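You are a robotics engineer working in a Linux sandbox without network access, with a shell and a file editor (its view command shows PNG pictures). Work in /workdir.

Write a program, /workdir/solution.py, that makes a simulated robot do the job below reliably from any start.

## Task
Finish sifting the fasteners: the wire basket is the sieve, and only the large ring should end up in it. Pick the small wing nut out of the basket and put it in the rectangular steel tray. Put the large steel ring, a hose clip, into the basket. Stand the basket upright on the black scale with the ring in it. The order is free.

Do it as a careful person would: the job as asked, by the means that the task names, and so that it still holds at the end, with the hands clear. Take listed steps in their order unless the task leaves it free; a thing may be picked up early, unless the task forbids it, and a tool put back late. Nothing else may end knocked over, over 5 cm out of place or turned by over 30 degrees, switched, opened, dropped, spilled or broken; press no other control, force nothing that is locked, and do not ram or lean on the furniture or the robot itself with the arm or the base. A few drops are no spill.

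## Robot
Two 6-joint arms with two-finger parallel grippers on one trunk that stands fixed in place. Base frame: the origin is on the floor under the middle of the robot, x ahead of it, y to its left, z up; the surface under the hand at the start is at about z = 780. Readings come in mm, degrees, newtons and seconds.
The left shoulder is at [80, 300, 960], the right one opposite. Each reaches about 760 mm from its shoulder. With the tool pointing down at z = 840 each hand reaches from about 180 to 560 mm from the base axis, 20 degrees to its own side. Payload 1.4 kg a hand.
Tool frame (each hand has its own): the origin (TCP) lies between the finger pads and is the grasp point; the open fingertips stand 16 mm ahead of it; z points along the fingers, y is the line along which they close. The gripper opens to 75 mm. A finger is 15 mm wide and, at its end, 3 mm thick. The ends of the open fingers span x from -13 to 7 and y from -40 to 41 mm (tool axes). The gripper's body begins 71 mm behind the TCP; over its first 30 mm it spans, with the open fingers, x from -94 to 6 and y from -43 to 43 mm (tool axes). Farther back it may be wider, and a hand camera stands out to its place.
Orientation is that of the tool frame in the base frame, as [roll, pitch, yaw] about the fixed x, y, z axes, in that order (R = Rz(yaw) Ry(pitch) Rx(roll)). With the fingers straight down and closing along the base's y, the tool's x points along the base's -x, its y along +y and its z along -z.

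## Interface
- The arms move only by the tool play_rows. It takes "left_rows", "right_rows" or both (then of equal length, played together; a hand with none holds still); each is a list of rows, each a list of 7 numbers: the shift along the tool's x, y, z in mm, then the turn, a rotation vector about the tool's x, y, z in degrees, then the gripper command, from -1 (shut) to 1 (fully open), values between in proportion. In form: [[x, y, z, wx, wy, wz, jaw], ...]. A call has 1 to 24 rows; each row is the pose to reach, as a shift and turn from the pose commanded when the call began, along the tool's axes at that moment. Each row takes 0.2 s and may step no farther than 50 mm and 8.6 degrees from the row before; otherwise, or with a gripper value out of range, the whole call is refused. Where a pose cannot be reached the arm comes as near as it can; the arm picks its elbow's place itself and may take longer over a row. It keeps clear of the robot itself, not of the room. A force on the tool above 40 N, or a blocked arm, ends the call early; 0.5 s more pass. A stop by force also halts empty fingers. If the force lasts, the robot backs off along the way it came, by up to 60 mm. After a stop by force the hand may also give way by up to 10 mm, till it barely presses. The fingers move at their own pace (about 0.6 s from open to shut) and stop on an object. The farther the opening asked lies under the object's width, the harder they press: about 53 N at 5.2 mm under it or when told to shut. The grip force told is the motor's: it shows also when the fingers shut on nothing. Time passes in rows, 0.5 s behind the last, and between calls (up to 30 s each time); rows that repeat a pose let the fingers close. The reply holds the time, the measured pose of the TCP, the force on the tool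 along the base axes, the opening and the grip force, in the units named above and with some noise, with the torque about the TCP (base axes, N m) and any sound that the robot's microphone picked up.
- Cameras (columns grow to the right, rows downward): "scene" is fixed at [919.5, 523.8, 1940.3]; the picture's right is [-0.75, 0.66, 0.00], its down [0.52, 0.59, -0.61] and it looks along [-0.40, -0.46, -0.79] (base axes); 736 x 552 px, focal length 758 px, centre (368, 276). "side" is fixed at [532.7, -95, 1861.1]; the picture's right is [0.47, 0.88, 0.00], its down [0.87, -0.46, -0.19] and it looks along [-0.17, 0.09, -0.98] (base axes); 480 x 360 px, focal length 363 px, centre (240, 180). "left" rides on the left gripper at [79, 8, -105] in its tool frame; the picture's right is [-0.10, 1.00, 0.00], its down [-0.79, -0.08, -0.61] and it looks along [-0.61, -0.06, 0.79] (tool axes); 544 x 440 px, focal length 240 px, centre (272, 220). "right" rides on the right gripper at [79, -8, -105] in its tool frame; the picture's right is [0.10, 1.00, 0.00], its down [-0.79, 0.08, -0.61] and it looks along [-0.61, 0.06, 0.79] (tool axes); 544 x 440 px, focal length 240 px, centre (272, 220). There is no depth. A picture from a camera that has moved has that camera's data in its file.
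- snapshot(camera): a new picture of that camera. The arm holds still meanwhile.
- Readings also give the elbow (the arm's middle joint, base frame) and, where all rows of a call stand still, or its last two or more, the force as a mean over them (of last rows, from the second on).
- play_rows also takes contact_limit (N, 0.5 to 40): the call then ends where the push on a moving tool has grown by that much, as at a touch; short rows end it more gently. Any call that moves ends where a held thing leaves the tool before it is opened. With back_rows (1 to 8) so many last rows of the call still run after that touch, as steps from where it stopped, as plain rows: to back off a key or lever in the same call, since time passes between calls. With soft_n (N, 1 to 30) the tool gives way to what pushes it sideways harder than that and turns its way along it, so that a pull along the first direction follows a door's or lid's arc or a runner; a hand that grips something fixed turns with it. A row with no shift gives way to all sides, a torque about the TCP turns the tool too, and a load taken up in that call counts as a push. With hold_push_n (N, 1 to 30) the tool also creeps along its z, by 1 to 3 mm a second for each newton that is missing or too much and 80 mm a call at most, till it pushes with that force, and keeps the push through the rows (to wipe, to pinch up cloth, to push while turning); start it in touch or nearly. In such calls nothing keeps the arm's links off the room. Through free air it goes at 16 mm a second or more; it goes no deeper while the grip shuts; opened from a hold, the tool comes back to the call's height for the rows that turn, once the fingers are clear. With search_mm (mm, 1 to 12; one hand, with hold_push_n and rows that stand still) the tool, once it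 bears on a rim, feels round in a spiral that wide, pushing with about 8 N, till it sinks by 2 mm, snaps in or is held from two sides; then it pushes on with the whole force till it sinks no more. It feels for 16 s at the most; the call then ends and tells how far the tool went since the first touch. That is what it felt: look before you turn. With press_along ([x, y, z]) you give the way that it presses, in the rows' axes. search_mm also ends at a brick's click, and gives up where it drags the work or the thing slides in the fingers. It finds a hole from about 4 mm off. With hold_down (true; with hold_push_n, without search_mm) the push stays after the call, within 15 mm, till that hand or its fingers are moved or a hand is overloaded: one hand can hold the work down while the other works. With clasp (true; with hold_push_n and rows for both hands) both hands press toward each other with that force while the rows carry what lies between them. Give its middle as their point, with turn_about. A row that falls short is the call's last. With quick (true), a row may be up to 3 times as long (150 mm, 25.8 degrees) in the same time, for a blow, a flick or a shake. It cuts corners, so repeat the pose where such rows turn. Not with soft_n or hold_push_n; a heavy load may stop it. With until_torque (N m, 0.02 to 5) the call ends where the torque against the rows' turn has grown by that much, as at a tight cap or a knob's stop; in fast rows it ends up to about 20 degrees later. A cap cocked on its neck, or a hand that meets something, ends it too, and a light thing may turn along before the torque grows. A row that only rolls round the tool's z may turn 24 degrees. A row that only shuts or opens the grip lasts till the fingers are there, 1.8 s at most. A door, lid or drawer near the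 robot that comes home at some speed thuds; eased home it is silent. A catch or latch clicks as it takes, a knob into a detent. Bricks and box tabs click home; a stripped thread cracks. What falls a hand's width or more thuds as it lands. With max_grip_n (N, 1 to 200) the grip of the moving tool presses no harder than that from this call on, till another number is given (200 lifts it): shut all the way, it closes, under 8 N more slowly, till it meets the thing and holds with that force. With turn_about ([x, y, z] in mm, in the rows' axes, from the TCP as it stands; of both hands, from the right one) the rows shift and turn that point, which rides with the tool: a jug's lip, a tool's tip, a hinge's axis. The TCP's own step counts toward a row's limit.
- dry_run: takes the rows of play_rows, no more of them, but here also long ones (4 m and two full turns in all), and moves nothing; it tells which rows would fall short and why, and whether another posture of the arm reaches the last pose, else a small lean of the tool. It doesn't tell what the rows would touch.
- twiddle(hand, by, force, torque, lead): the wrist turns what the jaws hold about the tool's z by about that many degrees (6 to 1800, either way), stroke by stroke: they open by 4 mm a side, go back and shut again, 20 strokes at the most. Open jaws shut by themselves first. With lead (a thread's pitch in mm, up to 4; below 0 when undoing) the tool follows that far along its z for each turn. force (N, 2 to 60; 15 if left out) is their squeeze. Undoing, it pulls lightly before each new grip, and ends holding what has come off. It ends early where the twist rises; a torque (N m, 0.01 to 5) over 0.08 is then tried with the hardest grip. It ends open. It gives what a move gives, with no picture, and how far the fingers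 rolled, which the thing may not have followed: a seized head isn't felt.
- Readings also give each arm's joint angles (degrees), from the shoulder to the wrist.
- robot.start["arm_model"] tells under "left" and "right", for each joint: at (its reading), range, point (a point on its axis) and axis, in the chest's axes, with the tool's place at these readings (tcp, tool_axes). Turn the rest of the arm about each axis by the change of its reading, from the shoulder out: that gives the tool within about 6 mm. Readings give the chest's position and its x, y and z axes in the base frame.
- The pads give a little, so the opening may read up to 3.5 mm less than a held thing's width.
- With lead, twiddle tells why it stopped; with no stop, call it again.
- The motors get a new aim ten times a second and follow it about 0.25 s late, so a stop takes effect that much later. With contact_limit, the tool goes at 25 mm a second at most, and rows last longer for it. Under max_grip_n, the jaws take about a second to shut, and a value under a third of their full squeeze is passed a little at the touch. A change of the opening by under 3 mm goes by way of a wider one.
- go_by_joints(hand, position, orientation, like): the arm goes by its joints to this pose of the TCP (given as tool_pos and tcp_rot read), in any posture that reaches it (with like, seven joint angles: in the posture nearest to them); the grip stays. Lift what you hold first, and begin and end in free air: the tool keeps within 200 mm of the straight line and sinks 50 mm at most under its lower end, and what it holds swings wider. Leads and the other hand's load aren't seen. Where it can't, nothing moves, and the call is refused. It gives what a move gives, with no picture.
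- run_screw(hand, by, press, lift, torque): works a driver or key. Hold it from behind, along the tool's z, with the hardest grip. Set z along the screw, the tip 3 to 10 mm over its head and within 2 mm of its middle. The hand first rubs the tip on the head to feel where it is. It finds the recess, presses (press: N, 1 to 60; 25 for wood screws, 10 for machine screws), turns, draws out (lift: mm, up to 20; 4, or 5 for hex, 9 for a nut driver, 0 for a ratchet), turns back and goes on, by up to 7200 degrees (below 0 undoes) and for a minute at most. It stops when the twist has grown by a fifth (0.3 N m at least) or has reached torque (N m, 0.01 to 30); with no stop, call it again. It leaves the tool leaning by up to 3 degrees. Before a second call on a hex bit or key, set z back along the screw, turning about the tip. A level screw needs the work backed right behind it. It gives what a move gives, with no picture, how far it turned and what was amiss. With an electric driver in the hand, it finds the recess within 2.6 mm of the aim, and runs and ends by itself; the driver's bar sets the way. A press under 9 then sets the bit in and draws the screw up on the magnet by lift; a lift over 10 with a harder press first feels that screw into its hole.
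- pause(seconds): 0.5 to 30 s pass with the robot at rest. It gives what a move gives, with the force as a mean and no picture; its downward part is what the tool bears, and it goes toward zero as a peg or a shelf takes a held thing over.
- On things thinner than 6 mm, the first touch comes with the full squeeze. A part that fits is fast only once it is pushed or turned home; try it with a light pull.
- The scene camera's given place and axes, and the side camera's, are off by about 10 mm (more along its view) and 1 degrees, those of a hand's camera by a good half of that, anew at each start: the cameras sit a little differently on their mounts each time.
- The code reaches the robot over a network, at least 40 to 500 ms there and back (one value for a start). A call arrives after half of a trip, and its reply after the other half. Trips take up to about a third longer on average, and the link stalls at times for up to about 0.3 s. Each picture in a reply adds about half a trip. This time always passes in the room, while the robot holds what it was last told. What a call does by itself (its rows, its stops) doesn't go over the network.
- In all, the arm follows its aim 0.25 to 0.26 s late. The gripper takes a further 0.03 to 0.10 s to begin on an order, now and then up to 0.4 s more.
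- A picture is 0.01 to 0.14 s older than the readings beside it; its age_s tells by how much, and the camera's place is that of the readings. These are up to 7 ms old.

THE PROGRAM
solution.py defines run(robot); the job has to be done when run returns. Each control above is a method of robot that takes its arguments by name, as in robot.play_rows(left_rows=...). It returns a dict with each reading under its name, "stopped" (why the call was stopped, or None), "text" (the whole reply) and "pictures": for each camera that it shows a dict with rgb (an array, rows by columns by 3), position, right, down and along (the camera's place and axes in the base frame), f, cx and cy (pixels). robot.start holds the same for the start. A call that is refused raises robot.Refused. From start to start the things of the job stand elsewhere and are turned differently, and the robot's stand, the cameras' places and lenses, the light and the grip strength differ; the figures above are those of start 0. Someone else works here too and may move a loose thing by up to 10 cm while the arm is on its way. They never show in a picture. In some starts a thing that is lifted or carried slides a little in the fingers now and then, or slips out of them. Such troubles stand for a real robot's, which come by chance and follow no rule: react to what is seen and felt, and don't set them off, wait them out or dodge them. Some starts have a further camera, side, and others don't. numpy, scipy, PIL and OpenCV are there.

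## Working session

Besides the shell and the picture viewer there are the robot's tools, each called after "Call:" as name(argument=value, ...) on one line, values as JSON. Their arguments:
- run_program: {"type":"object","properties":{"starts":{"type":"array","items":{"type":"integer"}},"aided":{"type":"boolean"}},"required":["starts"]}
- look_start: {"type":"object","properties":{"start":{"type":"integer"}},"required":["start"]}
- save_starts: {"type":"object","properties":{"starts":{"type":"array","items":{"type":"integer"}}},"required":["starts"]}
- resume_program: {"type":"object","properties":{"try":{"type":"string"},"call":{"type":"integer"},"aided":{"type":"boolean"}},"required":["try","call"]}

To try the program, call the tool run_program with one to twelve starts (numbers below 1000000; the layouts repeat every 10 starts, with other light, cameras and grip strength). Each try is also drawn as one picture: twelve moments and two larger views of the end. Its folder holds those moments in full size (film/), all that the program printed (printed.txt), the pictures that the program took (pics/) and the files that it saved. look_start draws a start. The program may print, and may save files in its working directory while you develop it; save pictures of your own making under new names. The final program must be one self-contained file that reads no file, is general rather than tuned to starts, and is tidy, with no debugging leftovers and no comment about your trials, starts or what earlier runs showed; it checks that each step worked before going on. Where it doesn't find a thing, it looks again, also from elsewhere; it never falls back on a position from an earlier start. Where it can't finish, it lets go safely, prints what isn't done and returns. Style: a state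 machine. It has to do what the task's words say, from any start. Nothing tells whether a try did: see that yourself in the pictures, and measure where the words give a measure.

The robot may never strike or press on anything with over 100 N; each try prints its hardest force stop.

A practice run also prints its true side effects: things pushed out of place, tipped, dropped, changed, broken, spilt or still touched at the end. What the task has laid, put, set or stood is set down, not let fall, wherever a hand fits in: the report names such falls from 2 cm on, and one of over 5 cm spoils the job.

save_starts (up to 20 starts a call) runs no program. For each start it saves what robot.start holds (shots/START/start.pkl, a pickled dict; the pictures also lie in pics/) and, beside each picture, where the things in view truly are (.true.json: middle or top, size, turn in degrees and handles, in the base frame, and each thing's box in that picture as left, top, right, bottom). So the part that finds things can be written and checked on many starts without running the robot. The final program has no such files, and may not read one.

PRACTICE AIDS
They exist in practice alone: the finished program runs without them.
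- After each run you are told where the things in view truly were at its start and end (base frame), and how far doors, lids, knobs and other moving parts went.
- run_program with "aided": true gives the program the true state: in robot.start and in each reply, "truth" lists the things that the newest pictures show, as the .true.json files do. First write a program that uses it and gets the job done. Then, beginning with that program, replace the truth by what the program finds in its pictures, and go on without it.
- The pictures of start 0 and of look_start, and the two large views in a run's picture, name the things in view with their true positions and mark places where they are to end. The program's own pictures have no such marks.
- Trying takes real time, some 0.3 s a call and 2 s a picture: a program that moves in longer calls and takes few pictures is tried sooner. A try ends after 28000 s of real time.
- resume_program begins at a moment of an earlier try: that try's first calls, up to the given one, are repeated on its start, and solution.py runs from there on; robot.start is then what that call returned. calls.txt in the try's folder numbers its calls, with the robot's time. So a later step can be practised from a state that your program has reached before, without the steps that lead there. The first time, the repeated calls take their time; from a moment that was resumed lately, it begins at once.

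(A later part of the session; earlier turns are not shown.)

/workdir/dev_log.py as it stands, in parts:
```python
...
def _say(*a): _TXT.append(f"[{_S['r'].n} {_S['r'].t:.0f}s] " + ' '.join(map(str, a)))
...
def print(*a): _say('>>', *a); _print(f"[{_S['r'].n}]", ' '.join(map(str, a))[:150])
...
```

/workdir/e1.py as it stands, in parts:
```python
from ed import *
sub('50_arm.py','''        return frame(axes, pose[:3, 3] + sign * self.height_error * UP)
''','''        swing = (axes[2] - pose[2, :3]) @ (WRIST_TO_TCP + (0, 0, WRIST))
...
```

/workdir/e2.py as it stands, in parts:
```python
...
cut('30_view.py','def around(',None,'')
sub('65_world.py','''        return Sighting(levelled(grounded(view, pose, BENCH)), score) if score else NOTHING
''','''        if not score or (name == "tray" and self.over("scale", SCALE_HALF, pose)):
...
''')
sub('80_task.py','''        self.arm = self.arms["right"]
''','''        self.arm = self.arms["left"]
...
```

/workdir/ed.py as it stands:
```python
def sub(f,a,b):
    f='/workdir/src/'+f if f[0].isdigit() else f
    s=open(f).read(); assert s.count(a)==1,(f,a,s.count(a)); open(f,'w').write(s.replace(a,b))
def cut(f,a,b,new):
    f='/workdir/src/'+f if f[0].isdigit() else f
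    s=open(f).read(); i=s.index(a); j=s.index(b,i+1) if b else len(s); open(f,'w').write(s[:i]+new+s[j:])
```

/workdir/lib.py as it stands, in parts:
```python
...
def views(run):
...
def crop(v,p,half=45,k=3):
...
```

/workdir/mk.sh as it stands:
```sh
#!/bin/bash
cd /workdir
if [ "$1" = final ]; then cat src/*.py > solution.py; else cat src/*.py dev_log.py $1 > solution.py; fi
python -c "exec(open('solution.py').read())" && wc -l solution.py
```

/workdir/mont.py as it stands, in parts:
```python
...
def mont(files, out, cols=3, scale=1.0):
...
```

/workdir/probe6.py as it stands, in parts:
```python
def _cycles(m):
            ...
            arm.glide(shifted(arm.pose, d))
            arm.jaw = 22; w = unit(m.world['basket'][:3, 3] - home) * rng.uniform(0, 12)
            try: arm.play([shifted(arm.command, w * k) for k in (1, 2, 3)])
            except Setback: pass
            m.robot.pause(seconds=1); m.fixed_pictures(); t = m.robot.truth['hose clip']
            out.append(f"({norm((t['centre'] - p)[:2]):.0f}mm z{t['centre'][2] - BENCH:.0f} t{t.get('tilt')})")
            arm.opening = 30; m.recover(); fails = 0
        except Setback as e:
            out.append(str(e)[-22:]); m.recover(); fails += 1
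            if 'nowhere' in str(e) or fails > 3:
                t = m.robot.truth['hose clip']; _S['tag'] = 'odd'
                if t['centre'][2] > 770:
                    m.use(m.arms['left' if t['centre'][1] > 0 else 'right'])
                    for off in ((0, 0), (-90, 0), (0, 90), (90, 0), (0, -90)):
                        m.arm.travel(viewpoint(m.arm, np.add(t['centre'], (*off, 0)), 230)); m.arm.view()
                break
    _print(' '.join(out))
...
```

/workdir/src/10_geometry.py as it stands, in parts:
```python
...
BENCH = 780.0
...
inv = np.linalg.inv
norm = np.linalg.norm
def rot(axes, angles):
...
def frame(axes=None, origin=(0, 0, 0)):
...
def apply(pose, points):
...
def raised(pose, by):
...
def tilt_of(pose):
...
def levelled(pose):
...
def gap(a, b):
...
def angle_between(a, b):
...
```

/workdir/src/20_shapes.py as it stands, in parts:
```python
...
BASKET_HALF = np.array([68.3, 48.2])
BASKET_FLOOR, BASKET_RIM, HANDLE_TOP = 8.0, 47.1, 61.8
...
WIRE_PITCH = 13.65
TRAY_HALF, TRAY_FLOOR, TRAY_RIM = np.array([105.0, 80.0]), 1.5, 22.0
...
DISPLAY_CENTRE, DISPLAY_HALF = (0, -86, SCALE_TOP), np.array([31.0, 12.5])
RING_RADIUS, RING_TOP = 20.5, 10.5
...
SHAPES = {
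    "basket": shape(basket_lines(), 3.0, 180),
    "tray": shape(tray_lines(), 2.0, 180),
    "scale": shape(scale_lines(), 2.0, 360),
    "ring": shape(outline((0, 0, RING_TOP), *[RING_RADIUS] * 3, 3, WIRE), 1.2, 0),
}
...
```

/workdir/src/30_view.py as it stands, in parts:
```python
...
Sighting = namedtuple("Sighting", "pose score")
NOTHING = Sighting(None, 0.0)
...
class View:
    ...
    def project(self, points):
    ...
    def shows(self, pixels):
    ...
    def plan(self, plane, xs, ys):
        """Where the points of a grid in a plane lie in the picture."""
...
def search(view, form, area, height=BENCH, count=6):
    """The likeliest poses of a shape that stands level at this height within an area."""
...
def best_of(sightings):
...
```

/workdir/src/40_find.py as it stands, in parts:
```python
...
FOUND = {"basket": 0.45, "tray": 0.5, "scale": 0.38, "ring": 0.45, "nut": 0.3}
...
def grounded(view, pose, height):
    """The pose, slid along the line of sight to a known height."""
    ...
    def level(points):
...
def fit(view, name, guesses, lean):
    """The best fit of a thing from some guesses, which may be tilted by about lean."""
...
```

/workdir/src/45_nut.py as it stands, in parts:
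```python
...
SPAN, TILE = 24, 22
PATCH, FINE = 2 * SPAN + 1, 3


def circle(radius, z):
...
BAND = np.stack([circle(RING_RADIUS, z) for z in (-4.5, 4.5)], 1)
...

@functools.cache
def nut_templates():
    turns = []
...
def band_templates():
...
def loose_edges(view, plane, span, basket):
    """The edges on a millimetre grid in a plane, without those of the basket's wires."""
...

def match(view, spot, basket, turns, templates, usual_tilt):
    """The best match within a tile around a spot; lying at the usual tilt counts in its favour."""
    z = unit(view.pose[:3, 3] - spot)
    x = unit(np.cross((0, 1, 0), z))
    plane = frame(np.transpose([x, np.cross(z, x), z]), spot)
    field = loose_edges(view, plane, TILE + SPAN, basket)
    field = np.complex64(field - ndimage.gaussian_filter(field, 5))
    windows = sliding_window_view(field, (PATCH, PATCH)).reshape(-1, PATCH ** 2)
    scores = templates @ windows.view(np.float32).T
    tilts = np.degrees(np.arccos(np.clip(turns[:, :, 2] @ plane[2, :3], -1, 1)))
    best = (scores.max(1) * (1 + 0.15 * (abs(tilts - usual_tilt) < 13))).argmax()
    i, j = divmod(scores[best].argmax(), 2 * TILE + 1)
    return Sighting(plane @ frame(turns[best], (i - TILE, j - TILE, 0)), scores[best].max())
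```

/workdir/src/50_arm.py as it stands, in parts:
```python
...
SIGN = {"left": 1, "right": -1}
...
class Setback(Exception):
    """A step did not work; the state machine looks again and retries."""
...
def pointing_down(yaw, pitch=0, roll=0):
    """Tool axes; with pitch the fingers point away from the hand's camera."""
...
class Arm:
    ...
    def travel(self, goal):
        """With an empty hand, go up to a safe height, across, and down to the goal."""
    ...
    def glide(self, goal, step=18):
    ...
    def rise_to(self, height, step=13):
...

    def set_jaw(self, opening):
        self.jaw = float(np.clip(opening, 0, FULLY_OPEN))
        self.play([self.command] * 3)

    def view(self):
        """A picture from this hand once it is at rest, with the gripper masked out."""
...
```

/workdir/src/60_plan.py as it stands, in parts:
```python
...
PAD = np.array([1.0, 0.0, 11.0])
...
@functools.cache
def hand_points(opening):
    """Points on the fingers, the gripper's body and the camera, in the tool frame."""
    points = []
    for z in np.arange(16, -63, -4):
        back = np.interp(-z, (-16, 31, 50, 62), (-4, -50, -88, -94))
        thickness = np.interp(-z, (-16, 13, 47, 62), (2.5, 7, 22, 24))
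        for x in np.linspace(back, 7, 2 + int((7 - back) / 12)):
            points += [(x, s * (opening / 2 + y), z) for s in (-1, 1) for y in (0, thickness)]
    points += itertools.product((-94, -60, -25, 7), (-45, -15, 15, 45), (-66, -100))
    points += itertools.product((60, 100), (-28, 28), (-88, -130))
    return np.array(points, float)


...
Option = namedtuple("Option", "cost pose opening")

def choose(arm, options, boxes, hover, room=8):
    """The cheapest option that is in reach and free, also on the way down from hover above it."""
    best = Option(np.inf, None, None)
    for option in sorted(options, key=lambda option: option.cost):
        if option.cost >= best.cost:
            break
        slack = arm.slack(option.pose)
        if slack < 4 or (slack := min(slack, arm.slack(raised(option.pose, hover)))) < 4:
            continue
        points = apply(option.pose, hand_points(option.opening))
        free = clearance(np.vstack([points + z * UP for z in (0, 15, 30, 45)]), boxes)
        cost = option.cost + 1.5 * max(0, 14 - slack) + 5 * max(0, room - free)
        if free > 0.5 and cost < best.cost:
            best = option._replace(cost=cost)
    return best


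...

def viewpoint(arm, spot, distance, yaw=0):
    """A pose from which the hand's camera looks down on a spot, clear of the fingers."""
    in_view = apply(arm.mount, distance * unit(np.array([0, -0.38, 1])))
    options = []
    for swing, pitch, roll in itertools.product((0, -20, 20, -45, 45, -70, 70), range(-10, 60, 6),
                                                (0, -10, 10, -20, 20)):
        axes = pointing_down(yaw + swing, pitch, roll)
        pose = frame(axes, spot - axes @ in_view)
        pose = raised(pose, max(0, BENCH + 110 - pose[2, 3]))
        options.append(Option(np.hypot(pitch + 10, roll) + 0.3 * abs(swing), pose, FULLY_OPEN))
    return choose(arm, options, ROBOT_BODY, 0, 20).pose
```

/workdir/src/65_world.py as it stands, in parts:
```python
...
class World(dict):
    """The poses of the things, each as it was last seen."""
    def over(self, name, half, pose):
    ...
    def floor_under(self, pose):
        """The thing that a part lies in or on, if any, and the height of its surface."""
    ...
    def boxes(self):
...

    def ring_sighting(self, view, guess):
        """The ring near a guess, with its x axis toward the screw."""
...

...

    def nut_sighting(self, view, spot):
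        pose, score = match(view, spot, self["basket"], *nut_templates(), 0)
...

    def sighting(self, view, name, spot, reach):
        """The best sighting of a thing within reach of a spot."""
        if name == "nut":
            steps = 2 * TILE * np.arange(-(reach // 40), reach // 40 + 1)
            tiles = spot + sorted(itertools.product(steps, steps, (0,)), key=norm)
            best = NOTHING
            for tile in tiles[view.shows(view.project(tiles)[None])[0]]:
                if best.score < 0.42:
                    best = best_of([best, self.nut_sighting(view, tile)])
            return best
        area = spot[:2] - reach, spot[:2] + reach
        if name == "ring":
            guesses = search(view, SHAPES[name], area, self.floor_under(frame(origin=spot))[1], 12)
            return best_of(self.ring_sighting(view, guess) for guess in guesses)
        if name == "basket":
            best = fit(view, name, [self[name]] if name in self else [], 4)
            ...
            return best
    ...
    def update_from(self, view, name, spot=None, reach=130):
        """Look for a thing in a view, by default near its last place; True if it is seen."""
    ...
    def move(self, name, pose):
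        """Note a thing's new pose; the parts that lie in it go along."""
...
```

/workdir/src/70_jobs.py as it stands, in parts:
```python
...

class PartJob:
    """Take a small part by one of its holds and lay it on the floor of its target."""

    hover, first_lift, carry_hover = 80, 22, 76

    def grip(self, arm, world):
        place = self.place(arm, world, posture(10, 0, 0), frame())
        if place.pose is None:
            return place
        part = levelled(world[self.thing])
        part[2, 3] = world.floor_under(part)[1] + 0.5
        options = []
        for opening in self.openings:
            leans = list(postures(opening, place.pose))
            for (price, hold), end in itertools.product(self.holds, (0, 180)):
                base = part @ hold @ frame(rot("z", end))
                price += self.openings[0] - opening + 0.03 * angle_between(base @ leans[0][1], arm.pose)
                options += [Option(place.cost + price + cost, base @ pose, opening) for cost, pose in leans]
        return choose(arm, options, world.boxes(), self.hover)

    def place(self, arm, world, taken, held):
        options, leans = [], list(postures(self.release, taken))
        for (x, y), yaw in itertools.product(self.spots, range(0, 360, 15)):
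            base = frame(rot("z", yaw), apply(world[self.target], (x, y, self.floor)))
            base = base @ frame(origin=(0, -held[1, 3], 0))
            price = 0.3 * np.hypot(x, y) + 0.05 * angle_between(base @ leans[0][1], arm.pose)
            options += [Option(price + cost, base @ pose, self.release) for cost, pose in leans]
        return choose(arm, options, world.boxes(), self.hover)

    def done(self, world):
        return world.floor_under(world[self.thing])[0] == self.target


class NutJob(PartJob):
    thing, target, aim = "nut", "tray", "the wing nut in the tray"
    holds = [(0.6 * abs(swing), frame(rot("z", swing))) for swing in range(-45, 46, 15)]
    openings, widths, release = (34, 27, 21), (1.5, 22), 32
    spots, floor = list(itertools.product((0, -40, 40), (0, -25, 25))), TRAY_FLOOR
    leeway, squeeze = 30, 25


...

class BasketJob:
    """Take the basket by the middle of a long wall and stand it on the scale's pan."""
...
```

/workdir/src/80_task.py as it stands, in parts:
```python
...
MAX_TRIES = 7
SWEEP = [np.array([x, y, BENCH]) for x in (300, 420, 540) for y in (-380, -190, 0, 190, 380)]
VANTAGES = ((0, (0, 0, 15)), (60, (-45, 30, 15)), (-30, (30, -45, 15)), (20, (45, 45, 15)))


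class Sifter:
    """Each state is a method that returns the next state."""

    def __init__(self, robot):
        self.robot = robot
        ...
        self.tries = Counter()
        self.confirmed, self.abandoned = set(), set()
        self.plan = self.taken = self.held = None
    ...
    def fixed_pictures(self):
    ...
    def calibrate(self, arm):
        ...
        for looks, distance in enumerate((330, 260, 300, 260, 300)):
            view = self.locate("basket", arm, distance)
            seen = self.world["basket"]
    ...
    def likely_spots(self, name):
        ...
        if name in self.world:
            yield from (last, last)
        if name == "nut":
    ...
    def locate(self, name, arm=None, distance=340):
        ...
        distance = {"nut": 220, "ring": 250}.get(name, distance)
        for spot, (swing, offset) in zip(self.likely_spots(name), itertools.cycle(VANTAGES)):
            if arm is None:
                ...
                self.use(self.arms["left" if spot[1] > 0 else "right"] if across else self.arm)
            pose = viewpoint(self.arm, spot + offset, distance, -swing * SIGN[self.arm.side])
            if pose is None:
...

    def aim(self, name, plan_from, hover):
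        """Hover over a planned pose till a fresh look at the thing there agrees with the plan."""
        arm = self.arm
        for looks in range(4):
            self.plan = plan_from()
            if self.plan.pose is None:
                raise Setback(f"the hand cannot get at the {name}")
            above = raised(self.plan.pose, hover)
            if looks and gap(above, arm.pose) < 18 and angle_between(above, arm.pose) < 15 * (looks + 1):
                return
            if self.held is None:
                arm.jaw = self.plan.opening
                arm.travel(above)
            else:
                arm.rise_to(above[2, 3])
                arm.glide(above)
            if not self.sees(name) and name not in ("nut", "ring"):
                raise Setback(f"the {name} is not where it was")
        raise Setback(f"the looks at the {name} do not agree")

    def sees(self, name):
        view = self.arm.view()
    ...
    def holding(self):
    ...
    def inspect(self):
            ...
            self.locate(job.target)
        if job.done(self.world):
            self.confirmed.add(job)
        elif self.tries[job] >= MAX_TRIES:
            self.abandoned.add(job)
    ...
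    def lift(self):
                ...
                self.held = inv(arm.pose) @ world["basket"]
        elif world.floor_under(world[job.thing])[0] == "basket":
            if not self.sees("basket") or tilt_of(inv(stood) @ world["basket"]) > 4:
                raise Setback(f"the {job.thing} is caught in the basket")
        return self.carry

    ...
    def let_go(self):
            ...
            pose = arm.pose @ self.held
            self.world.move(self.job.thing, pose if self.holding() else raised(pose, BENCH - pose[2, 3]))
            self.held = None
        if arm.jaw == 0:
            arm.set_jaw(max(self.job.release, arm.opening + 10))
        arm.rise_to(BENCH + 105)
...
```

```bash
cd /workdir && python - <<'E'
from ed import *
sub('45_nut.py','''turns, templates, usual_tilt):
    """The best match within a tile around a spot; lying at the usual tilt counts in its favour."""''','''turns, templates, usual_tilts):
    """The best match within a tile around a spot; lying at a usual tilt counts in its favour."""''')
sub('45_nut.py','''    best = (scores.max(1) * (1 + 0.15 * (abs(tilts - usual_tilt) < 13))).argmax()
''','''    usual = abs(tilts[:, None] - usual_tilts).min(1) < LEVEL
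    best = (scores.max(1) * (1 + 0.15 * usual)).argmax()
''')
sub('45_nut.py','PATCH, FINE = 2 * SPAN + 1, 3\n','PATCH, FINE = 2 * SPAN + 1, 3\nLEVEL = 13\n')
cut('65_world.py','    def ring_sighting','    def nut_sighting','''    def flat_ring(self, view, pose, score):
        """A sighting of the ring, laid on the floor and with its x axis toward the screw."""
        for _ in range(2):
            pose = grounded(view, pose, self.floor_under(pose)[1])
        pose = frame(origin=pose[:3, 3])
        edges = abs(loose_edges(view, raised(pose, 7), 35, self["basket"]))
        screw = np.array(list(itertools.product(range(25, 31), range(-12, 13, 2), (0,))))
        heading = max(range(0, 360, 5), key=lambda heading: ndimage.map_coordinates(
            edges, (screw @ rot("z", heading).T + 35).T[:2], order=1).sum())
        return Sighting(pose @ frame(rot("z", heading)), score)

    def band_sighting(self, view, spot):
        """The ring seen from its side, as when it stands or leans; its x axis is level."""
        spot = np.array([*spot[:2], self.floor_under(frame(origin=spot))[1] + 15])
        pose, score = match(view, spot, self["basket"], *band_templates(), (0, 90))
        if tilt_of(pose) < LEVEL:
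            return self.flat_ring(view, raised(pose, -RING_TOP / 2), 1.18 * score)
        pose[:3, :3] = rot("ZX", (np.degrees(np.arctan2(pose[0, 2], -pose[1, 2])), tilt_of(pose)))
        for _ in range(2):
            pose = grounded(view, pose, self.floor_under(pose)[1] - (BAND @ pose[2, :3]).min())
        if "scale" in self and gap(pose, self["scale"] @ frame(origin=DISPLAY_CENTRE)) < 40:
            return NOTHING
        return Sighting(pose, 1.18 * score)

''')
cut('65_world.py','''        if name == "nut":
            steps''','        if name == "basket":','''        if name == "nut":
            return scan(view, self.nut_sighting, spot, reach, 0.42)
        area = spot[:2] - reach, spot[:2] + reach
        if name == "ring":
            guesses = search(view, SHAPES[name], area, self.floor_under(frame(origin=spot))[1], 12)
            best = fit(view, name, guesses, 4)
            if best.score < FOUND[name]:
                return scan(view, self.band_sighting, spot, reach, 0.6)
            return self.flat_ring(view, *best)
''')
open('src/45_nut.py','a').write('''def scan(view, matcher, spot, reach, enough):
    """Try tile after tile outward from a spot, till one matches well enough."""
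    steps = 2 * TILE * np.arange(-(reach // 45), reach // 45 + 1)
    tiles = spot + sorted(itertools.product(steps, steps, (0,)), key=norm)
    best = NOTHING
    for tile in tiles[view.shows(view.project(tiles)[None])[0]]:
        if best.score < enough:
            best = best_of([best, matcher(view, tile)])
    return best


''')
cut('70_jobs.py','class PartJob:','class BasketJob','''class PartJob:
    """Take a small part by one of its holds and lay it on the floor of its target."""

    hover, first_lift = 80, 22

    def grip(self, arm, world):
        place = self.place(arm, world, posture(10, 0, 0), frame())
        if place.pose is None:
            return place
        part = levelled(world[self.thing])
        part[2, 3] = world.floor_under(part)[1] + 0.5
        options = []
        for hold, end in itertools.product(self.holds(tilt_of(world[self.thing])), (0, 180)):
            base = part @ hold.pose @ frame(rot("z", end))
            options += postures(arm, Option(place.cost + hold.cost, base, hold.opening), place.pose)
        return choose(arm, options, world.boxes(), self.hover)

    def place(self, arm, world, taken, held):
        target, options = world[self.target], []
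        hanging = max(0, lowest_tip(taken, 0) - world.floor_under(taken)[1])
        for (x, y), yaw in itertools.product(self.spots, range(0, 360, 15)):
            base = frame(rot("z", yaw), apply(target, (x, y, self.floor + hanging)))
            base = base @ frame(origin=(0, -held[1, 3], 0))
            cost = 0.3 * np.hypot(x, y) + self.misfit(inv(target) @ base @ posture(10, 0, 0) @ held)
            options += postures(arm, Option(cost, base, arm.loosened(self.release)), taken)
        return choose(arm, options, world.boxes(), self.hover)

    def misfit(self, part):
        return 0

    def done(self, world):
        return world.floor_under(world[self.thing])[0] == self.target


class NutJob(PartJob):
    thing, target, aim = "nut", "tray", "the wing nut in the tray"
    spots, floor = list(itertools.product((0, -40, 40), (0, -25, 25))), TRAY_FLOOR
    widths, release, squeeze = (1.5, 22), 32, 25
    carry_hover, leeway = 76, 30

    def holds(self, tilt):
        return [Option(0.6 * abs(swing) + 34 - opening, frame(rot("z", swing)), opening)
                for swing in range(-45, 46, 15) for opening in (34, 27, 21)]


class RingJob(PartJob):
    thing, target, aim = "ring", "basket", "the ring in the basket"
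    spots, floor = [(k * WIRE_PITCH, 0) for k in range(-2, 3)], BASKET_FLOOR
    widths, release, squeeze = (1.2, 56), 26, 20
    carry_hover, leeway = 66, 10

    def holds(self, tilt):
        """Pinch the band or the screw; a tipped ring is taken across, or by its top."""
        holds = []
        if tilt < 45:
            pinch = frame(rot("z", 90), (RING_RADIUS + 1, 0, 0))
            holds += [Option(0.4 * tilt + 32 - opening, frame(rot("z", heading)) @ pinch, opening)
                      for heading in (0, *range(75, 286, 15)) for opening in (32, 25)]
        if tilt > LEVEL:
            holds += [Option(8 + 0.3 * abs(swing), frame(rot("z", 90 + swing), (0, 0, 7)), 68)
                      for swing in (0, -12, 12)]
        if abs(tilt - 90) < 20:
            holds += [Option(0.4 * abs(swing), frame(rot("z", swing), (0, 0, 24)), 38)
                      for swing in range(-30, 31, 15)]
        return holds

    def misfit(self, part):
        """A ring on its edge must stand across the wires, or it drops between them."""
        return 40 * part[0, 2] ** 2


''')
cut('60_plan.py','@functools.cache\ndef posture','def viewpoint','''def lowest_tip(pose, opening):
    tips = list(itertools.product((-4, 7), (-opening / 2, opening / 2), (16,)))
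    return apply(pose, tips)[:, 2].min()


@functools.cache
def posture(pitch, roll, opening):
    """The hand with its pads over the origin and its lowest fingertip at that height."""
    axes = pointing_down(0, pitch, roll)
    return frame(axes, (*(-axes @ PAD)[:2], -lowest_tip(frame(axes), opening)))


def postures(arm, base, like):
    """The options over a base: best with level fingertips and leaning like a given pose."""
    leans = list(itertools.product(range(-10, 41, 5), (0, -3, 3, -6, 6, -12, 12, -20, 20)))
    poses = base.pose @ np.array([posture(pitch, roll, base.opening) for pitch, roll in leans])
    askew = abs(poses[:, 2, 1])
    costs = (base.cost + 0.04 * angle_between(poses[0], arm.pose)
             + 30 * (askew + norm(poses[:, 2, :3] - like[2, :3], axis=1))
             + 0.8 * (base.opening * askew) ** 2)
    return [Option(cost, pose, base.opening) for cost, pose in zip(costs, poses) if cost < 120]


''')
sub('50_arm.py','''    def set_jaw(self''','''    def loosened(self, least):
        """An opening that frees what the fingers hold."""
        return least if self.jaw else max(least, round(self.opening) + 12)

    def set_jaw(self''')
sub('80_task.py','arm.set_jaw(max(self.job.release, arm.opening + 10))','arm.set_jaw(arm.loosened(self.job.release))')
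sub('80_task.py','self.confirmed, self.abandoned = set(), set()','self.confirmed, self.abandoned, self.fallen = set(), set(), set()')
sub('80_task.py','''        if job.done(self.world):
            self.confirmed.add(job)
        elif self.tries[job] >= MAX_TRIES:''','''        spent = self.tries[job] >= MAX_TRIES
        if job.done(self.world) and (spent or job not in self.fallen):
            self.confirmed.add(job)
        elif spent:''')
sub('80_task.py','''            self.world.move(self.job.thing, pose if self.holding() else raised(pose, BENCH - pose[2, 3]))
''','''            if self.holding():
                self.fallen.discard(self.job)
            else:
                self.fallen.add(self.job)
                pose[2, 3] = BENCH
            self.world.move(self.job.thing, pose)
''')
E
./mk.sh probe6.py
```

```text
1443 solution.py
```

Call:
run_program(starts=[30,33,35,38], aided=true)

```text
start 30: the program ran to its end; ended at 666 s after 512 calls; force stops 0; side effects: basket was dropped, not set down; hose clip was dropped, not set down; hose clip was let fall 6 cm into its place; wire basket was let fall 7 cm into its place; picture: runs/019_start30/film.png
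truly, at the start (base frame, mm): wing nut middle [450.0, -50.0, 798.0], turned -90.0 degrees; drain tray middle [501.0, -278.0, 791.0], turned 10.0 degrees; hose clip middle [322.0, -34.0, 786.0], turned -12.0 degrees; wire basket middle [450.0, -50.0, 811.0], turned -90.0 degrees; parts scale pan top [488.0, 170.0, 798.0], turned -90.0 degrees; parts scale tare button middle [384.0, 115.0, 799.0], slid to -0.0 (shut 0.0, open 2.0); parts scale middle [470.0, 170.0, 789.0], turned -90.0 degrees
truly, at the end (base frame, mm): wing nut middle [495.0, -283.0, 794.0], turned -105.0 degrees; drain tray middle [501.0, -278.0, 791.0], turned 10.0 degrees; hose clip middle [403.0, -41.0, 792.0], turned -79.0 degrees; wire basket middle [397.0, -43.0, 811.0], turned -87.0 degrees; parts scale pan top [488.0, 170.0, 798.0], turned -90.0 degrees; parts scale tare button middle [384.0, 115.0, 799.0], slid to -0.0 (shut 0.0, open 2.0); parts scale middle [470.0, 170.0, 789.0], turned -90.0 degrees
truly, parts that move: parts scale tare button slides from 0 (shut) to 2 (open) mm: -0 at the start, -0 to -0 on the way, -0 at the end; vice jaw slides from 0 (shut) to 80 (open) mm: 0 at the start, 0 to 0 on the way, 0 at the end; vice screw bar turns from 0 (shut) to 200 (open) degrees: 0 at the start, 0 to 0 on the way, 0 at the end
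(41mm z24 t92) (49mm z6 t0) (47mm z19 t91) (118mm z5 t175) (29mm z5 t175) (41mm z14 t1) (60mm z5 t175) (27mm z5 t175) (50mm z14 t3) (37mm z12 t175) (16mm z12 t175)  the ring do not agree  the ring do not agree  the ring do not agree
calls 512 views 78 t 666 cpu 68

start 33: the program ran to its end; ended at 978 s after 571 calls; force stops 0; side effects: hose clip was dropped, not set down; hose clip was let fall 6 cm into its place; picture: runs/019_start33/film.png
truly, at the start (base frame, mm): wing nut middle [500.0, 50.0, 798.0], turned -90.0 degrees; drain tray middle [464.0, -224.0, 791.0], turned -167.0 degrees; hose clip middle [375.0, -16.0, 786.0], turned -85.0 degrees; wire basket middle [500.0, 50.0, 811.0], turned -90.0 degrees; parts scale pan top [538.0, 270.0, 798.0], turned -90.0 degrees; parts scale tare button middle [434.0, 215.0, 799.0], slid to -0.0 (shut 0.0, open 2.0); parts scale middle [520.0, 270.0, 789.0], turned -90.0 degrees
truly, at the end (base frame, mm): wing nut middle [468.0, -226.0, 794.0], turned -91.0 degrees; drain tray middle [464.0, -224.0, 791.0], turned -167.0 degrees; hose clip middle [517.0, 8.0, 793.0], turned -179.0 degrees; wire basket middle [500.0, 48.0, 811.0], turned -90.0 degrees; parts scale pan top [538.0, 270.0, 798.0], turned -90.0 degrees; parts scale tare button middle [434.0, 215.0, 799.0], slid to -0.0 (shut 0.0, open 2.0); parts scale middle [520.0, 270.0, 789.0], turned -90.0 degrees; vice jaw middle [319.0, -690.0, 850.0], slid to 0.0 (shut 0.0, open 80.0); vice screw bar middle [245.0, -690.0, 826.0], turned to 0.0 degrees (shut 0.0, open 200.0); smallest gear middle [880.0, 206.0, 825.0], turned -62.0 degrees; small gear middle [880.0, 206.0, 812.0], turned -85.0 degrees; largest gear middle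 [875.0, 210.0, 786.0], turned -80.0 degrees; large gear middle [881.0, 209.0, 799.0], turned -40.0 degrees; cylinder barrel middle [921.0, -64.0, 843.0], turned -90.0 degrees; rusty flat bar middle [868.0, -191.0, 785.0], turned -152.0 degrees
truly, parts that move: parts scale tare button slides from 0 (shut) to 2 (open) mm: -0 at the start, -0 to -0 on the way, -0 at the end; vice jaw slides from 0 (shut) to 80 (open) mm: 0 at the start, 0 to 0 on the way, 0 at the end; vice screw bar turns from 0 (shut) to 200 (open) degrees: 0 at the start, 0 to 0 on the way, 0 at the end
the ring has moved (31mm z13 t175) (90mm z5 t175) (62mm z5 t175) (64mm z14 t1) s now the measured one (8mm z6 t0) (97mm z5 t175) (65mm z24 t92) (13mm z5 t175) (59mm z14 t4) (65mm z5 t175) (33mm z14 t2) s now the measured one
calls 571 views 87 t 978 cpu 81

start 35: the program ran to its end; ended at 837 s after 512 calls; force stops 0; side effects: hose clip was dropped, not set down; hose clip was let fall 5 cm into its place; picture: runs/019_start35/film.png
truly, at the start (base frame, mm): wing nut middle [400.0, 0.0, 798.0], turned -90.0 degrees; drain tray middle [438.0, -259.0, 791.0], turned -97.0 degrees; hose clip middle [252.0, 161.0, 786.0], turned -22.0 degrees; wire basket middle [400.0, 0.0, 811.0], turned -90.0 degrees; parts scale pan top [438.0, 220.0, 798.0], turned -90.0 degrees; parts scale tare button middle [334.0, 165.0, 799.0], slid to -0.0 (shut 0.0, open 2.0); parts scale middle [420.0, 220.0, 789.0], turned -90.0 degrees; rusty flat bar middle [768.0, -240.0, 785.0], turned -152.0 degrees; pale bristled brush middle [793.0, -274.0, 841.0], turned 54.0 degrees; dark bristled brush middle [815.0, -401.0, 786.0], turned 163.0 degrees; rag middle [608.0, -652.0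, 783.0], its own corners [[497.0, -552.0, 783.0], [506.0, -756.0, 783.0], [711.0, -748.0, 783.0], [703.0, -544.0, 784.0]], 100% lying open
truly, at the end (base frame, mm): wing nut middle [437.0, -260.0, 794.0], turned -93.0 degrees; drain tray middle [438.0, -259.0, 791.0], turned -97.0 degrees; hose clip middle [295.0, 108.0, 785.0], turned 78.0 degrees; wire basket middle [400.0, 0.0, 811.0], turned -90.0 degrees; parts scale pan top [438.0, 220.0, 798.0], turned -90.0 degrees; parts scale tare button middle [334.0, 165.0, 799.0], slid to -0.0 (shut 0.0, open 2.0); parts scale middle [420.0, 220.0, 789.0], turned -90.0 degrees; vice jaw middle [220.0, -740.0, 850.0], slid to 0.0 (shut 0.0, open 80.0); vice screw bar middle [145.0, -740.0, 826.0], turned to 0.0 degrees (shut 0.0, open 200.0)
truly, parts that move: parts scale tare button slides from 0 (shut) to 2 (open) mm: -0 at the start, -0 to -0 on the way, -0 at the end; vice jaw slides from 0 (shut) to 80 (open) mm: 0 at the start, 0 to 0 on the way, 0 at the end; vice screw bar turns from 0 (shut) to 200 (open) degrees: 0 at the start, 0 to 0 on the way, 0 at the end
ingers missed the ring (44mm z12 t175) (70mm z6 t0) (83mm z25 t69) (32mm z17 t27)  the ring do not agree hing on their way down  the ring do not agree (46mm z19 t91) (34mm z76 t90) (40mm z19 t91) (31mm z32 t92) (1mm z24 t92) (58mm z5 t175)
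calls 512 views 82 t 837 cpu 227

start 38: the program ran to its end; ended at 290 s after 160 calls; force stops 0; side effects: hose clip was let fall 5 cm into its place; picture: runs/019_start38/film.png
truly, at the start (base frame, mm): wing nut middle [500.0, -50.0, 798.0], turned -90.0 degrees; drain tray middle [442.0, -304.0, 791.0], turned -1.0 degrees; hose clip middle [391.0, -117.0, 786.0], turned 132.0 degrees; wire basket middle [500.0, -50.0, 811.0], turned -90.0 degrees; parts scale pan top [538.0, 170.0, 798.0], turned -90.0 degrees; parts scale tare button middle [434.0, 115.0, 799.0], slid to -0.0 (shut 0.0, open 2.0); parts scale middle [520.0, 170.0, 789.0], turned -90.0 degrees
truly, at the end (base frame, mm): wing nut middle [439.0, -309.0, 794.0], turned -89.0 degrees; drain tray middle [442.0, -304.0, 791.0], turned -1.0 degrees; hose clip middle [490.0, -82.0, 805.0], turned 111.0 degrees; wire basket middle [500.0, -50.0, 811.0], turned -90.0 degrees; parts scale pan top [538.0, 170.0, 798.0], turned -90.0 degrees; parts scale tare button middle [434.0, 115.0, 799.0], slid to -0.0 (shut 0.0, open 2.0); parts scale middle [520.0, 170.0, 789.0], turned -90.0 degrees; rusty flat bar middle [868.0, -290.0, 785.0], turned -152.0 degrees; cylinder barrel middle [921.0, -164.0, 843.0], turned -90.0 degrees; pale bristled brush middle [893.0, -324.0, 841.0], turned 54.0 degrees
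truly, parts that move: parts scale tare button slides from 0 (shut) to 2 (open) mm: -0 at the start, -0 to -0 on the way, -0 at the end; vice jaw slides from 0 (shut) to 80 (open) mm: 0 at the start, 0 to 0 on the way, 0 at the end; vice screw bar turns from 0 (shut) to 200 (open) degrees: 0 at the start, 0 to 0 on the way, 0 at the end
(25mm z25 t81)  is nowhere to be seen
calls 160 views 44 t 289 cpu 55
```

```bash
cd /workdir && grep -m1 -B5 -A6 'truth basket' runs/019_start30/log.txt | cut -c1-150; grep -m1 -B12 'do not agree' runs/019_start30/log.txt | grep -v 'see basket'| cut -c1-150; cat > t26.py <<'E'
from lib import *
ims=[]
for run in sys.argv[1:]:
    V=[e for e in views(run) if e['tag']=='odd']
    for e in V:
        c=np.array(e['truth']['hose clip']['centre']); ims.append(crop(e['v'],c,45,2.6)); W=World(e['world']); W.update_from(e['v'],'basket'); r=W.band_sighting(e['v'],c); print(round(r.score,2),(r.pose[:3,3]-c).round(),round(tilt_of(r.pose)))
mont(ims,'view/a.png',5)
E
python t26.py 019_start38
```

```text
[110 152s] view#23 right [387.2 -75.2 871.4] open 38.0 drift  0.9
[110 152s]    see basket 0.84 [451.6 -48.1 780.2] yaw 88 tilt 0.3 err [0.6 1.9] tyaw -90.0
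[110 152s]    see ring 0.29 [384.3 -60.  801. ] yaw 81 tilt 80.6 err [ 1.3 15. ] tyaw -91.0
[115 159s] lower left -0.2 xy [-0.2  0.2] ang 0.6 lean 20 yaw 90 76.6/2.2 58.4/1.5 48.7/1.7 43.3/2.7 41.7/1.7
[116 159s]    truth ring [386.0, -76.0, 805.0] -89.0 90
[116 159s]    truth basket [441.0, -49.0, 811.0] -89.0 0
[116 165s] jaw 0 -> 11.7
[116 165s] == lift:ring
[118 166s]    truth basket [427.0, -56.0, 816.0] -87.0 6
[119 167s]    truth basket [435.0, -51.0, 830.0] -87.0 6
[120 169s]    truth basket [438.0, -49.0, 828.0] -87.0 6
[120 170s] glide err [-1.2 -0.9  0.8] 41.4/-3.6 52.3/-5.1 65.8/-3.2 63.2/-3.2
0.31 [ 2. -4.  4.] 100
0.39 [ 0. -5.  4.] 98
0.44 [ 2. -6.  4.] 98
0.26 [ 2. -7.  5.] 96
0.35 [ 2. -5.  4.] 98
```

View /workdir/view/a.png

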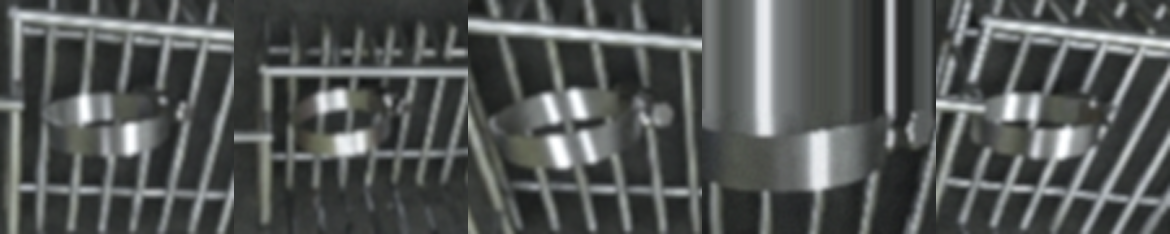

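```bash
cd /workdir && python - <<'E'
from ed import *
cut('80_task.py','VANTAGES = ','\n\n\nclass Sifter','VANTAGES = ((0, 0, 15), (-110, 0, 15), (-20, -100, 15), (-20, 100, 15))')
sub('80_task.py','for spot, (swing, offset) in','for spot, offset in')
sub('80_task.py',', distance, -swing * SIGN[self.arm.side])',', distance)')
sub('60_plan.py','def viewpoint(arm, spot, distance, yaw=0):','def viewpoint(arm, spot, distance):')
sub('60_plan.py','yaw + swing, pitch','swing, pitch')
sub('80_task.py','yield from (last, last)','yield from [last] * len(VANTAGES)')
sub('80_task.py','''        if name == "nut":
            hints = [self.world[holder] for holder in ("basket", "tray") if holder in self.world]
        else:
            hints = self.world.guesses(self.fixed_pictures(), name)
''','''        hints = self.world.guesses(self.fixed_pictures(), name) if name in SHAPES else []
        hints += [self.world[holder] for holder in HOLDERS.get(name, ()) if holder in self.world]
''')
sub('80_task.py','VANTAGES = (','HOLDERS = {"nut": ("basket", "basket", "tray"), "ring": ("basket",)}\nVANTAGES = (')
sub('60_plan.py','''def hand_points(opening):
    """Points on the fingers, the gripper's body and the camera, in the tool frame."""
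    points = []
''','''def hand_points(opening, astride):
    """Points on the fingers, the gripper's body and the camera; unless astride, also in the jaws."""
    points = [] if astride else [(0, y, 12) for y in np.arange(-opening / 2, opening / 2, 3)]
''')
sub('60_plan.py','def choose(arm, options, boxes, hover, room=8):','def choose(arm, options, boxes, hover, room=8, astride=False):')
sub('60_plan.py','hand_points(option.opening))','hand_points(option.opening, astride))')
sub('70_jobs.py','''self.release))
        return choose(arm, options, world.boxes(), self.hover)

    def place(self, arm, world, taken, held):
        options = []
        for yaw''','''self.release))
        return choose(arm, options, world.boxes(), self.hover, astride=True)

    def place(self, arm, world, taken, held):
        options = []
        for yaw''')
sub('70_jobs.py','''        part[2, 3] = world.floor_under(part)[1] + 0.5
''','''        holder, floor = world.floor_under(part)
        part[2, 3] = floor + (1.5 if holder == "basket" else 0.5)
''')
cut('80_task.py','    def aim(self','    def sees','''    def aim(self, name, plan_from, hover):
        """Hover over a planned pose, and plan anew till a look from there agrees with it."""
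        arm = self.arm
        for looks in range(4):
            if looks and not self.sees(name) and name not in HOLDERS and self.tries[self.job] < 3:
                raise Setback(f"the {name} is not where it was")
            self.plan = plan_from()
            if self.plan.pose is None:
                raise Setback(f"the hand cannot get at the {name}")
            above = raised(self.plan.pose, hover)
            if looks and gap(above, arm.pose) < 18 and angle_between(above, arm.pose) < 25:
                break
            if self.held is None:
                arm.jaw = self.plan.opening
                arm.travel(above)
            else:
                arm.rise_to(above[2, 3])
                arm.glide(above)

''')
cut('80_task.py','        elif world.floor_under(world[job.thing])','        return self.carry','''        elif world.over("basket", BASKET_HALF + 30, world[job.thing]):
            unseen = not self.sees("basket") and world.over("basket", BASKET_HALF, self.taken)
            change = inv(stood) @ world["basket"]
            if unseen or tilt_of(change) > 4 or change[2, 3] > 9:
                raise Setback(f"the {job.thing} is caught in the basket")
''')
sub('probe6.py',"out.append(str(e)[-22:]);","_say('>>', e); out.append(str(e)[-22:]);")
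E
./mk.sh probe6.py
```

```text
1444 solution.py
```

Call:
run_program(starts=[31,32,37,38], aided=true)

```text
start 31: the program ran to its end; ended at 774 s after 522 calls; force stops 0; side effects: none; picture: runs/020_start31/film.png
truly, at the start (base frame, mm): wing nut middle [450.0, 0.0, 798.0], turned -90.0 degrees; drain tray middle [372.0, -209.0, 791.0], turned -174.0 degrees; hose clip middle [326.0, -25.0, 786.0], turned 17.0 degrees; wire basket middle [450.0, 0.0, 811.0], turned -90.0 degrees; parts scale pan top [488.0, 220.0, 798.0], turned -90.0 degrees; parts scale tare button middle [384.0, 165.0, 799.0], slid to -0.0 (shut 0.0, open 2.0); parts scale middle [470.0, 220.0, 789.0], turned -90.0 degrees
truly, at the end (base frame, mm): wing nut middle [373.0, -212.0, 794.0], turned -90.0 degrees; drain tray middle [372.0, -209.0, 791.0], turned -175.0 degrees; wire basket middle [451.0, 0.0, 811.0], turned -91.0 degrees; parts scale pan top [486.0, 223.0, 798.0], turned -92.0 degrees; parts scale middle [468.0, 224.0, 789.0], turned -92.0 degrees; parts scale tare button middle [379.0, 173.0, 799.0], slid to -0.0 (shut 0.0, open 2.0); sooty piston middle [695.0, 450.0, 819.0], turned -50.0 degrees; smallest gear middle [830.0, 156.0, 825.0], turned -62.0 degrees; small gear middle [830.0, 157.0, 812.0], turned -85.0 degrees; largest gear middle [825.0, 160.0, 786.0], turned -80.0 degrees; large gear middle [831.0, 159.0, 799.0], turned -40.0 degrees; gudgeon pin middle [690.0, 510.0, 805.0], turned -90.0 degrees; vice jaw middle [270.0, -740.0, 850.0], slid to 0.0 (shut 0.0, open 80.0); vice screw bar middle [195.0, -740.0, 826.0], turned to 0.0 degrees (shut 0.0, open 200.0); piston middle [961.0, 170.0, 819.0], turned -82.0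 degrees
truly, parts that move: parts scale tare button slides from 0 (shut) to 2 (open) mm: -0 at the start, -0 to -0 on the way, -0 at the end; vice screw bar turns from 0 (shut) to 200 (open) degrees: 0 at the start, 0 to 0 on the way, 0 at the end; vice jaw slides from 0 (shut) to 80 (open) mm: 0 at the start, 0 to 0 on the way, 0 at the end
(55mm z13 t175) (20mm z19 t91) cannot get at the ring (36mm z96 t92) (6mm z86 t90) stopped: it fell short (75mm z24 t92) stopped: it fell short (30mm z73 t100) (37mm z5 t175) (35mm z14 t2) (27mm z6 t0) (314mm z-730 t175)  is nowhere to be seen
calls 522 views 87 t 774 cpu 169

start 32: the program ran to its end; ended at 297 s after 196 calls; force stops 0; side effects: hose clip was let fall 4 cm into its place; picture: runs/020_start32/film.png
truly, at the start (base frame, mm): wing nut middle [400.0, 0.0, 798.0], turned -90.0 degrees; drain tray middle [333.0, -258.0, 791.0], turned -103.0 degrees; hose clip middle [255.0, -47.0, 786.0], turned -2.0 degrees; wire basket middle [400.0, 0.0, 811.0], turned -90.0 degrees; parts scale pan top [438.0, 220.0, 798.0], turned -90.0 degrees; parts scale tare button middle [334.0, 165.0, 799.0], slid to -0.0 (shut 0.0, open 2.0); parts scale middle [420.0, 220.0, 789.0], turned -90.0 degrees; sooty piston middle [645.0, 450.0, 819.0], turned -50.0 degrees
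truly, at the end (base frame, mm): wing nut middle [333.0, -262.0, 794.0], turned -106.0 degrees; drain tray middle [333.0, -258.0, 791.0], turned -103.0 degrees; hose clip middle [419.0, -20.0, 801.0], turned -154.0 degrees; wire basket middle [399.0, -3.0, 811.0], turned -86.0 degrees; parts scale pan top [438.0, 220.0, 798.0], turned -90.0 degrees; parts scale tare button middle [334.0, 165.0, 799.0], slid to -0.0 (shut 0.0, open 2.0); parts scale middle [420.0, 220.0, 789.0], turned -90.0 degrees; rusty flat bar middle [768.0, -240.0, 785.0], turned -152.0 degrees; cylinder barrel middle [821.0, -114.0, 843.0], turned -90.0 degrees; pale bristled brush middle [793.0, -274.0, 841.0], turned 54.0 degrees; sooty piston middle [645.0, 450.0, 819.0], turned -50.0 degrees
truly, parts that move: parts scale tare button slides from 0 (shut) to 2 (open) mm: -0 at the start, -0 to -0 on the way, -0 at the end; vice jaw slides from 0 (shut) to 80 (open) mm: 0 at the start, 0 to 0 on the way, 0 at the end; vice screw bar turns from 0 (shut) to 200 (open) degrees: 0 at the start, 0 to 0 on the way, 0 at the end
(20mm z19 t91) (54mm z21 t96)  is nowhere to be seen
calls 196 views 49 t 297 cpu 69

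start 37: the program ran to its end; ended at 579 s after 423 calls; force stops 0; side effects: hose clip on the floor; picture: runs/020_start37/film.png
truly, at the start (base frame, mm): wing nut middle [450.0, -50.0, 798.0], turned -90.0 degrees; drain tray middle [520.0, -326.0, 791.0], turned 42.0 degrees; hose clip middle [299.0, 51.0, 786.0], turned 37.0 degrees; wire basket middle [450.0, -50.0, 811.0], turned -90.0 degrees; parts scale pan top [488.0, 170.0, 798.0], turned -90.0 degrees; parts scale middle [470.0, 170.0, 789.0], turned -90.0 degrees; parts scale tare button middle [384.0, 115.0, 799.0], slid to -0.0 (shut 0.0, open 2.0); sooty piston middle [695.0, 400.0, 819.0], turned -50.0 degrees; gudgeon pin middle [690.0, 460.0, 805.0], turned -90.0 degrees; top spares chest drawer middle [438.0, 420.0, 537.0], slid to 0.0 (shut 0.0, open 315.0)
truly, at the end (base frame, mm): wing nut middle [519.0, -327.0, 794.0], turned -108.0 degrees; drain tray middle [520.0, -326.0, 791.0], turned 42.0 degrees; wire basket middle [451.0, -41.0, 811.0], turned -91.0 degrees; parts scale pan top [488.0, 170.0, 798.0], turned -90.0 degrees; parts scale tare button middle [384.0, 115.0, 799.0], slid to -0.0 (shut 0.0, open 2.0); parts scale middle [470.0, 170.0, 789.0], turned -90.0 degrees
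truly, parts that move: parts scale tare button slides from 0 (shut) to 2 (open) mm: -0 at the start, -0 to -0 on the way, -0 at the end; top spares chest drawer slides from 0 (shut) to 315 (open) mm: 0 at the start, 0 to 0 on the way, 0 at the end
(45mm z13 t175) (25mm z5 t175) (26mm z6 t0) (6mm z6 t0) (37mm z12 t175) (29mm z13 t2) (46mm z12 t176) (470mm z-775 t175)  is nowhere to be seen
calls 423 views 78 t 579 cpu 78

start 38: the program ran to its end; ended at 438 s after 268 calls; force stops 0; side effects: hose clip was let fall 4 cm into its place; picture: runs/020_start38/film.png
truly, at the start (base frame, mm): wing nut middle [500.0, -50.0, 798.0], turned -90.0 degrees; drain tray middle [442.0, -304.0, 791.0], turned -1.0 degrees; hose clip middle [391.0, -117.0, 786.0], turned 132.0 degrees; wire basket middle [500.0, -50.0, 811.0], turned -90.0 degrees; parts scale pan top [538.0, 170.0, 798.0], turned -90.0 degrees; parts scale tare button middle [434.0, 115.0, 799.0], slid to -0.0 (shut 0.0, open 2.0); parts scale middle [520.0, 170.0, 789.0], turned -90.0 degrees
truly, at the end (base frame, mm): wing nut middle [439.0, -308.0, 794.0], turned -90.0 degrees; drain tray middle [442.0, -304.0, 791.0], turned -1.0 degrees; hose clip middle [462.0, -95.0, 806.0], turned -103.0 degrees; wire basket middle [500.0, -50.0, 811.0], turned -90.0 degrees; parts scale pan top [538.0, 170.0, 798.0], turned -90.0 degrees; parts scale tare button middle [434.0, 115.0, 799.0], slid to -0.0 (shut 0.0, open 2.0); parts scale middle [520.0, 170.0, 789.0], turned -90.0 degrees; rusty flat bar middle [868.0, -290.0, 785.0], turned -152.0 degrees
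truly, parts that move: parts scale tare button slides from 0 (shut) to 2 (open) mm: -0 at the start, -0 to -0 on the way, -0 at the end; vice jaw slides from 0 (shut) to 80 (open) mm: 0 at the start, 0 to 0 on the way, 0 at the end; vice screw bar turns from 0 (shut) to 200 (open) degrees: 0 at the start, 0 to 0 on the way, 0 at the end
(54mm z12 t175) s now the measured one (75mm z5 t175) (17mm z26 t85)  is nowhere to be seen
calls 268 views 69 t 438 cpu 85
```

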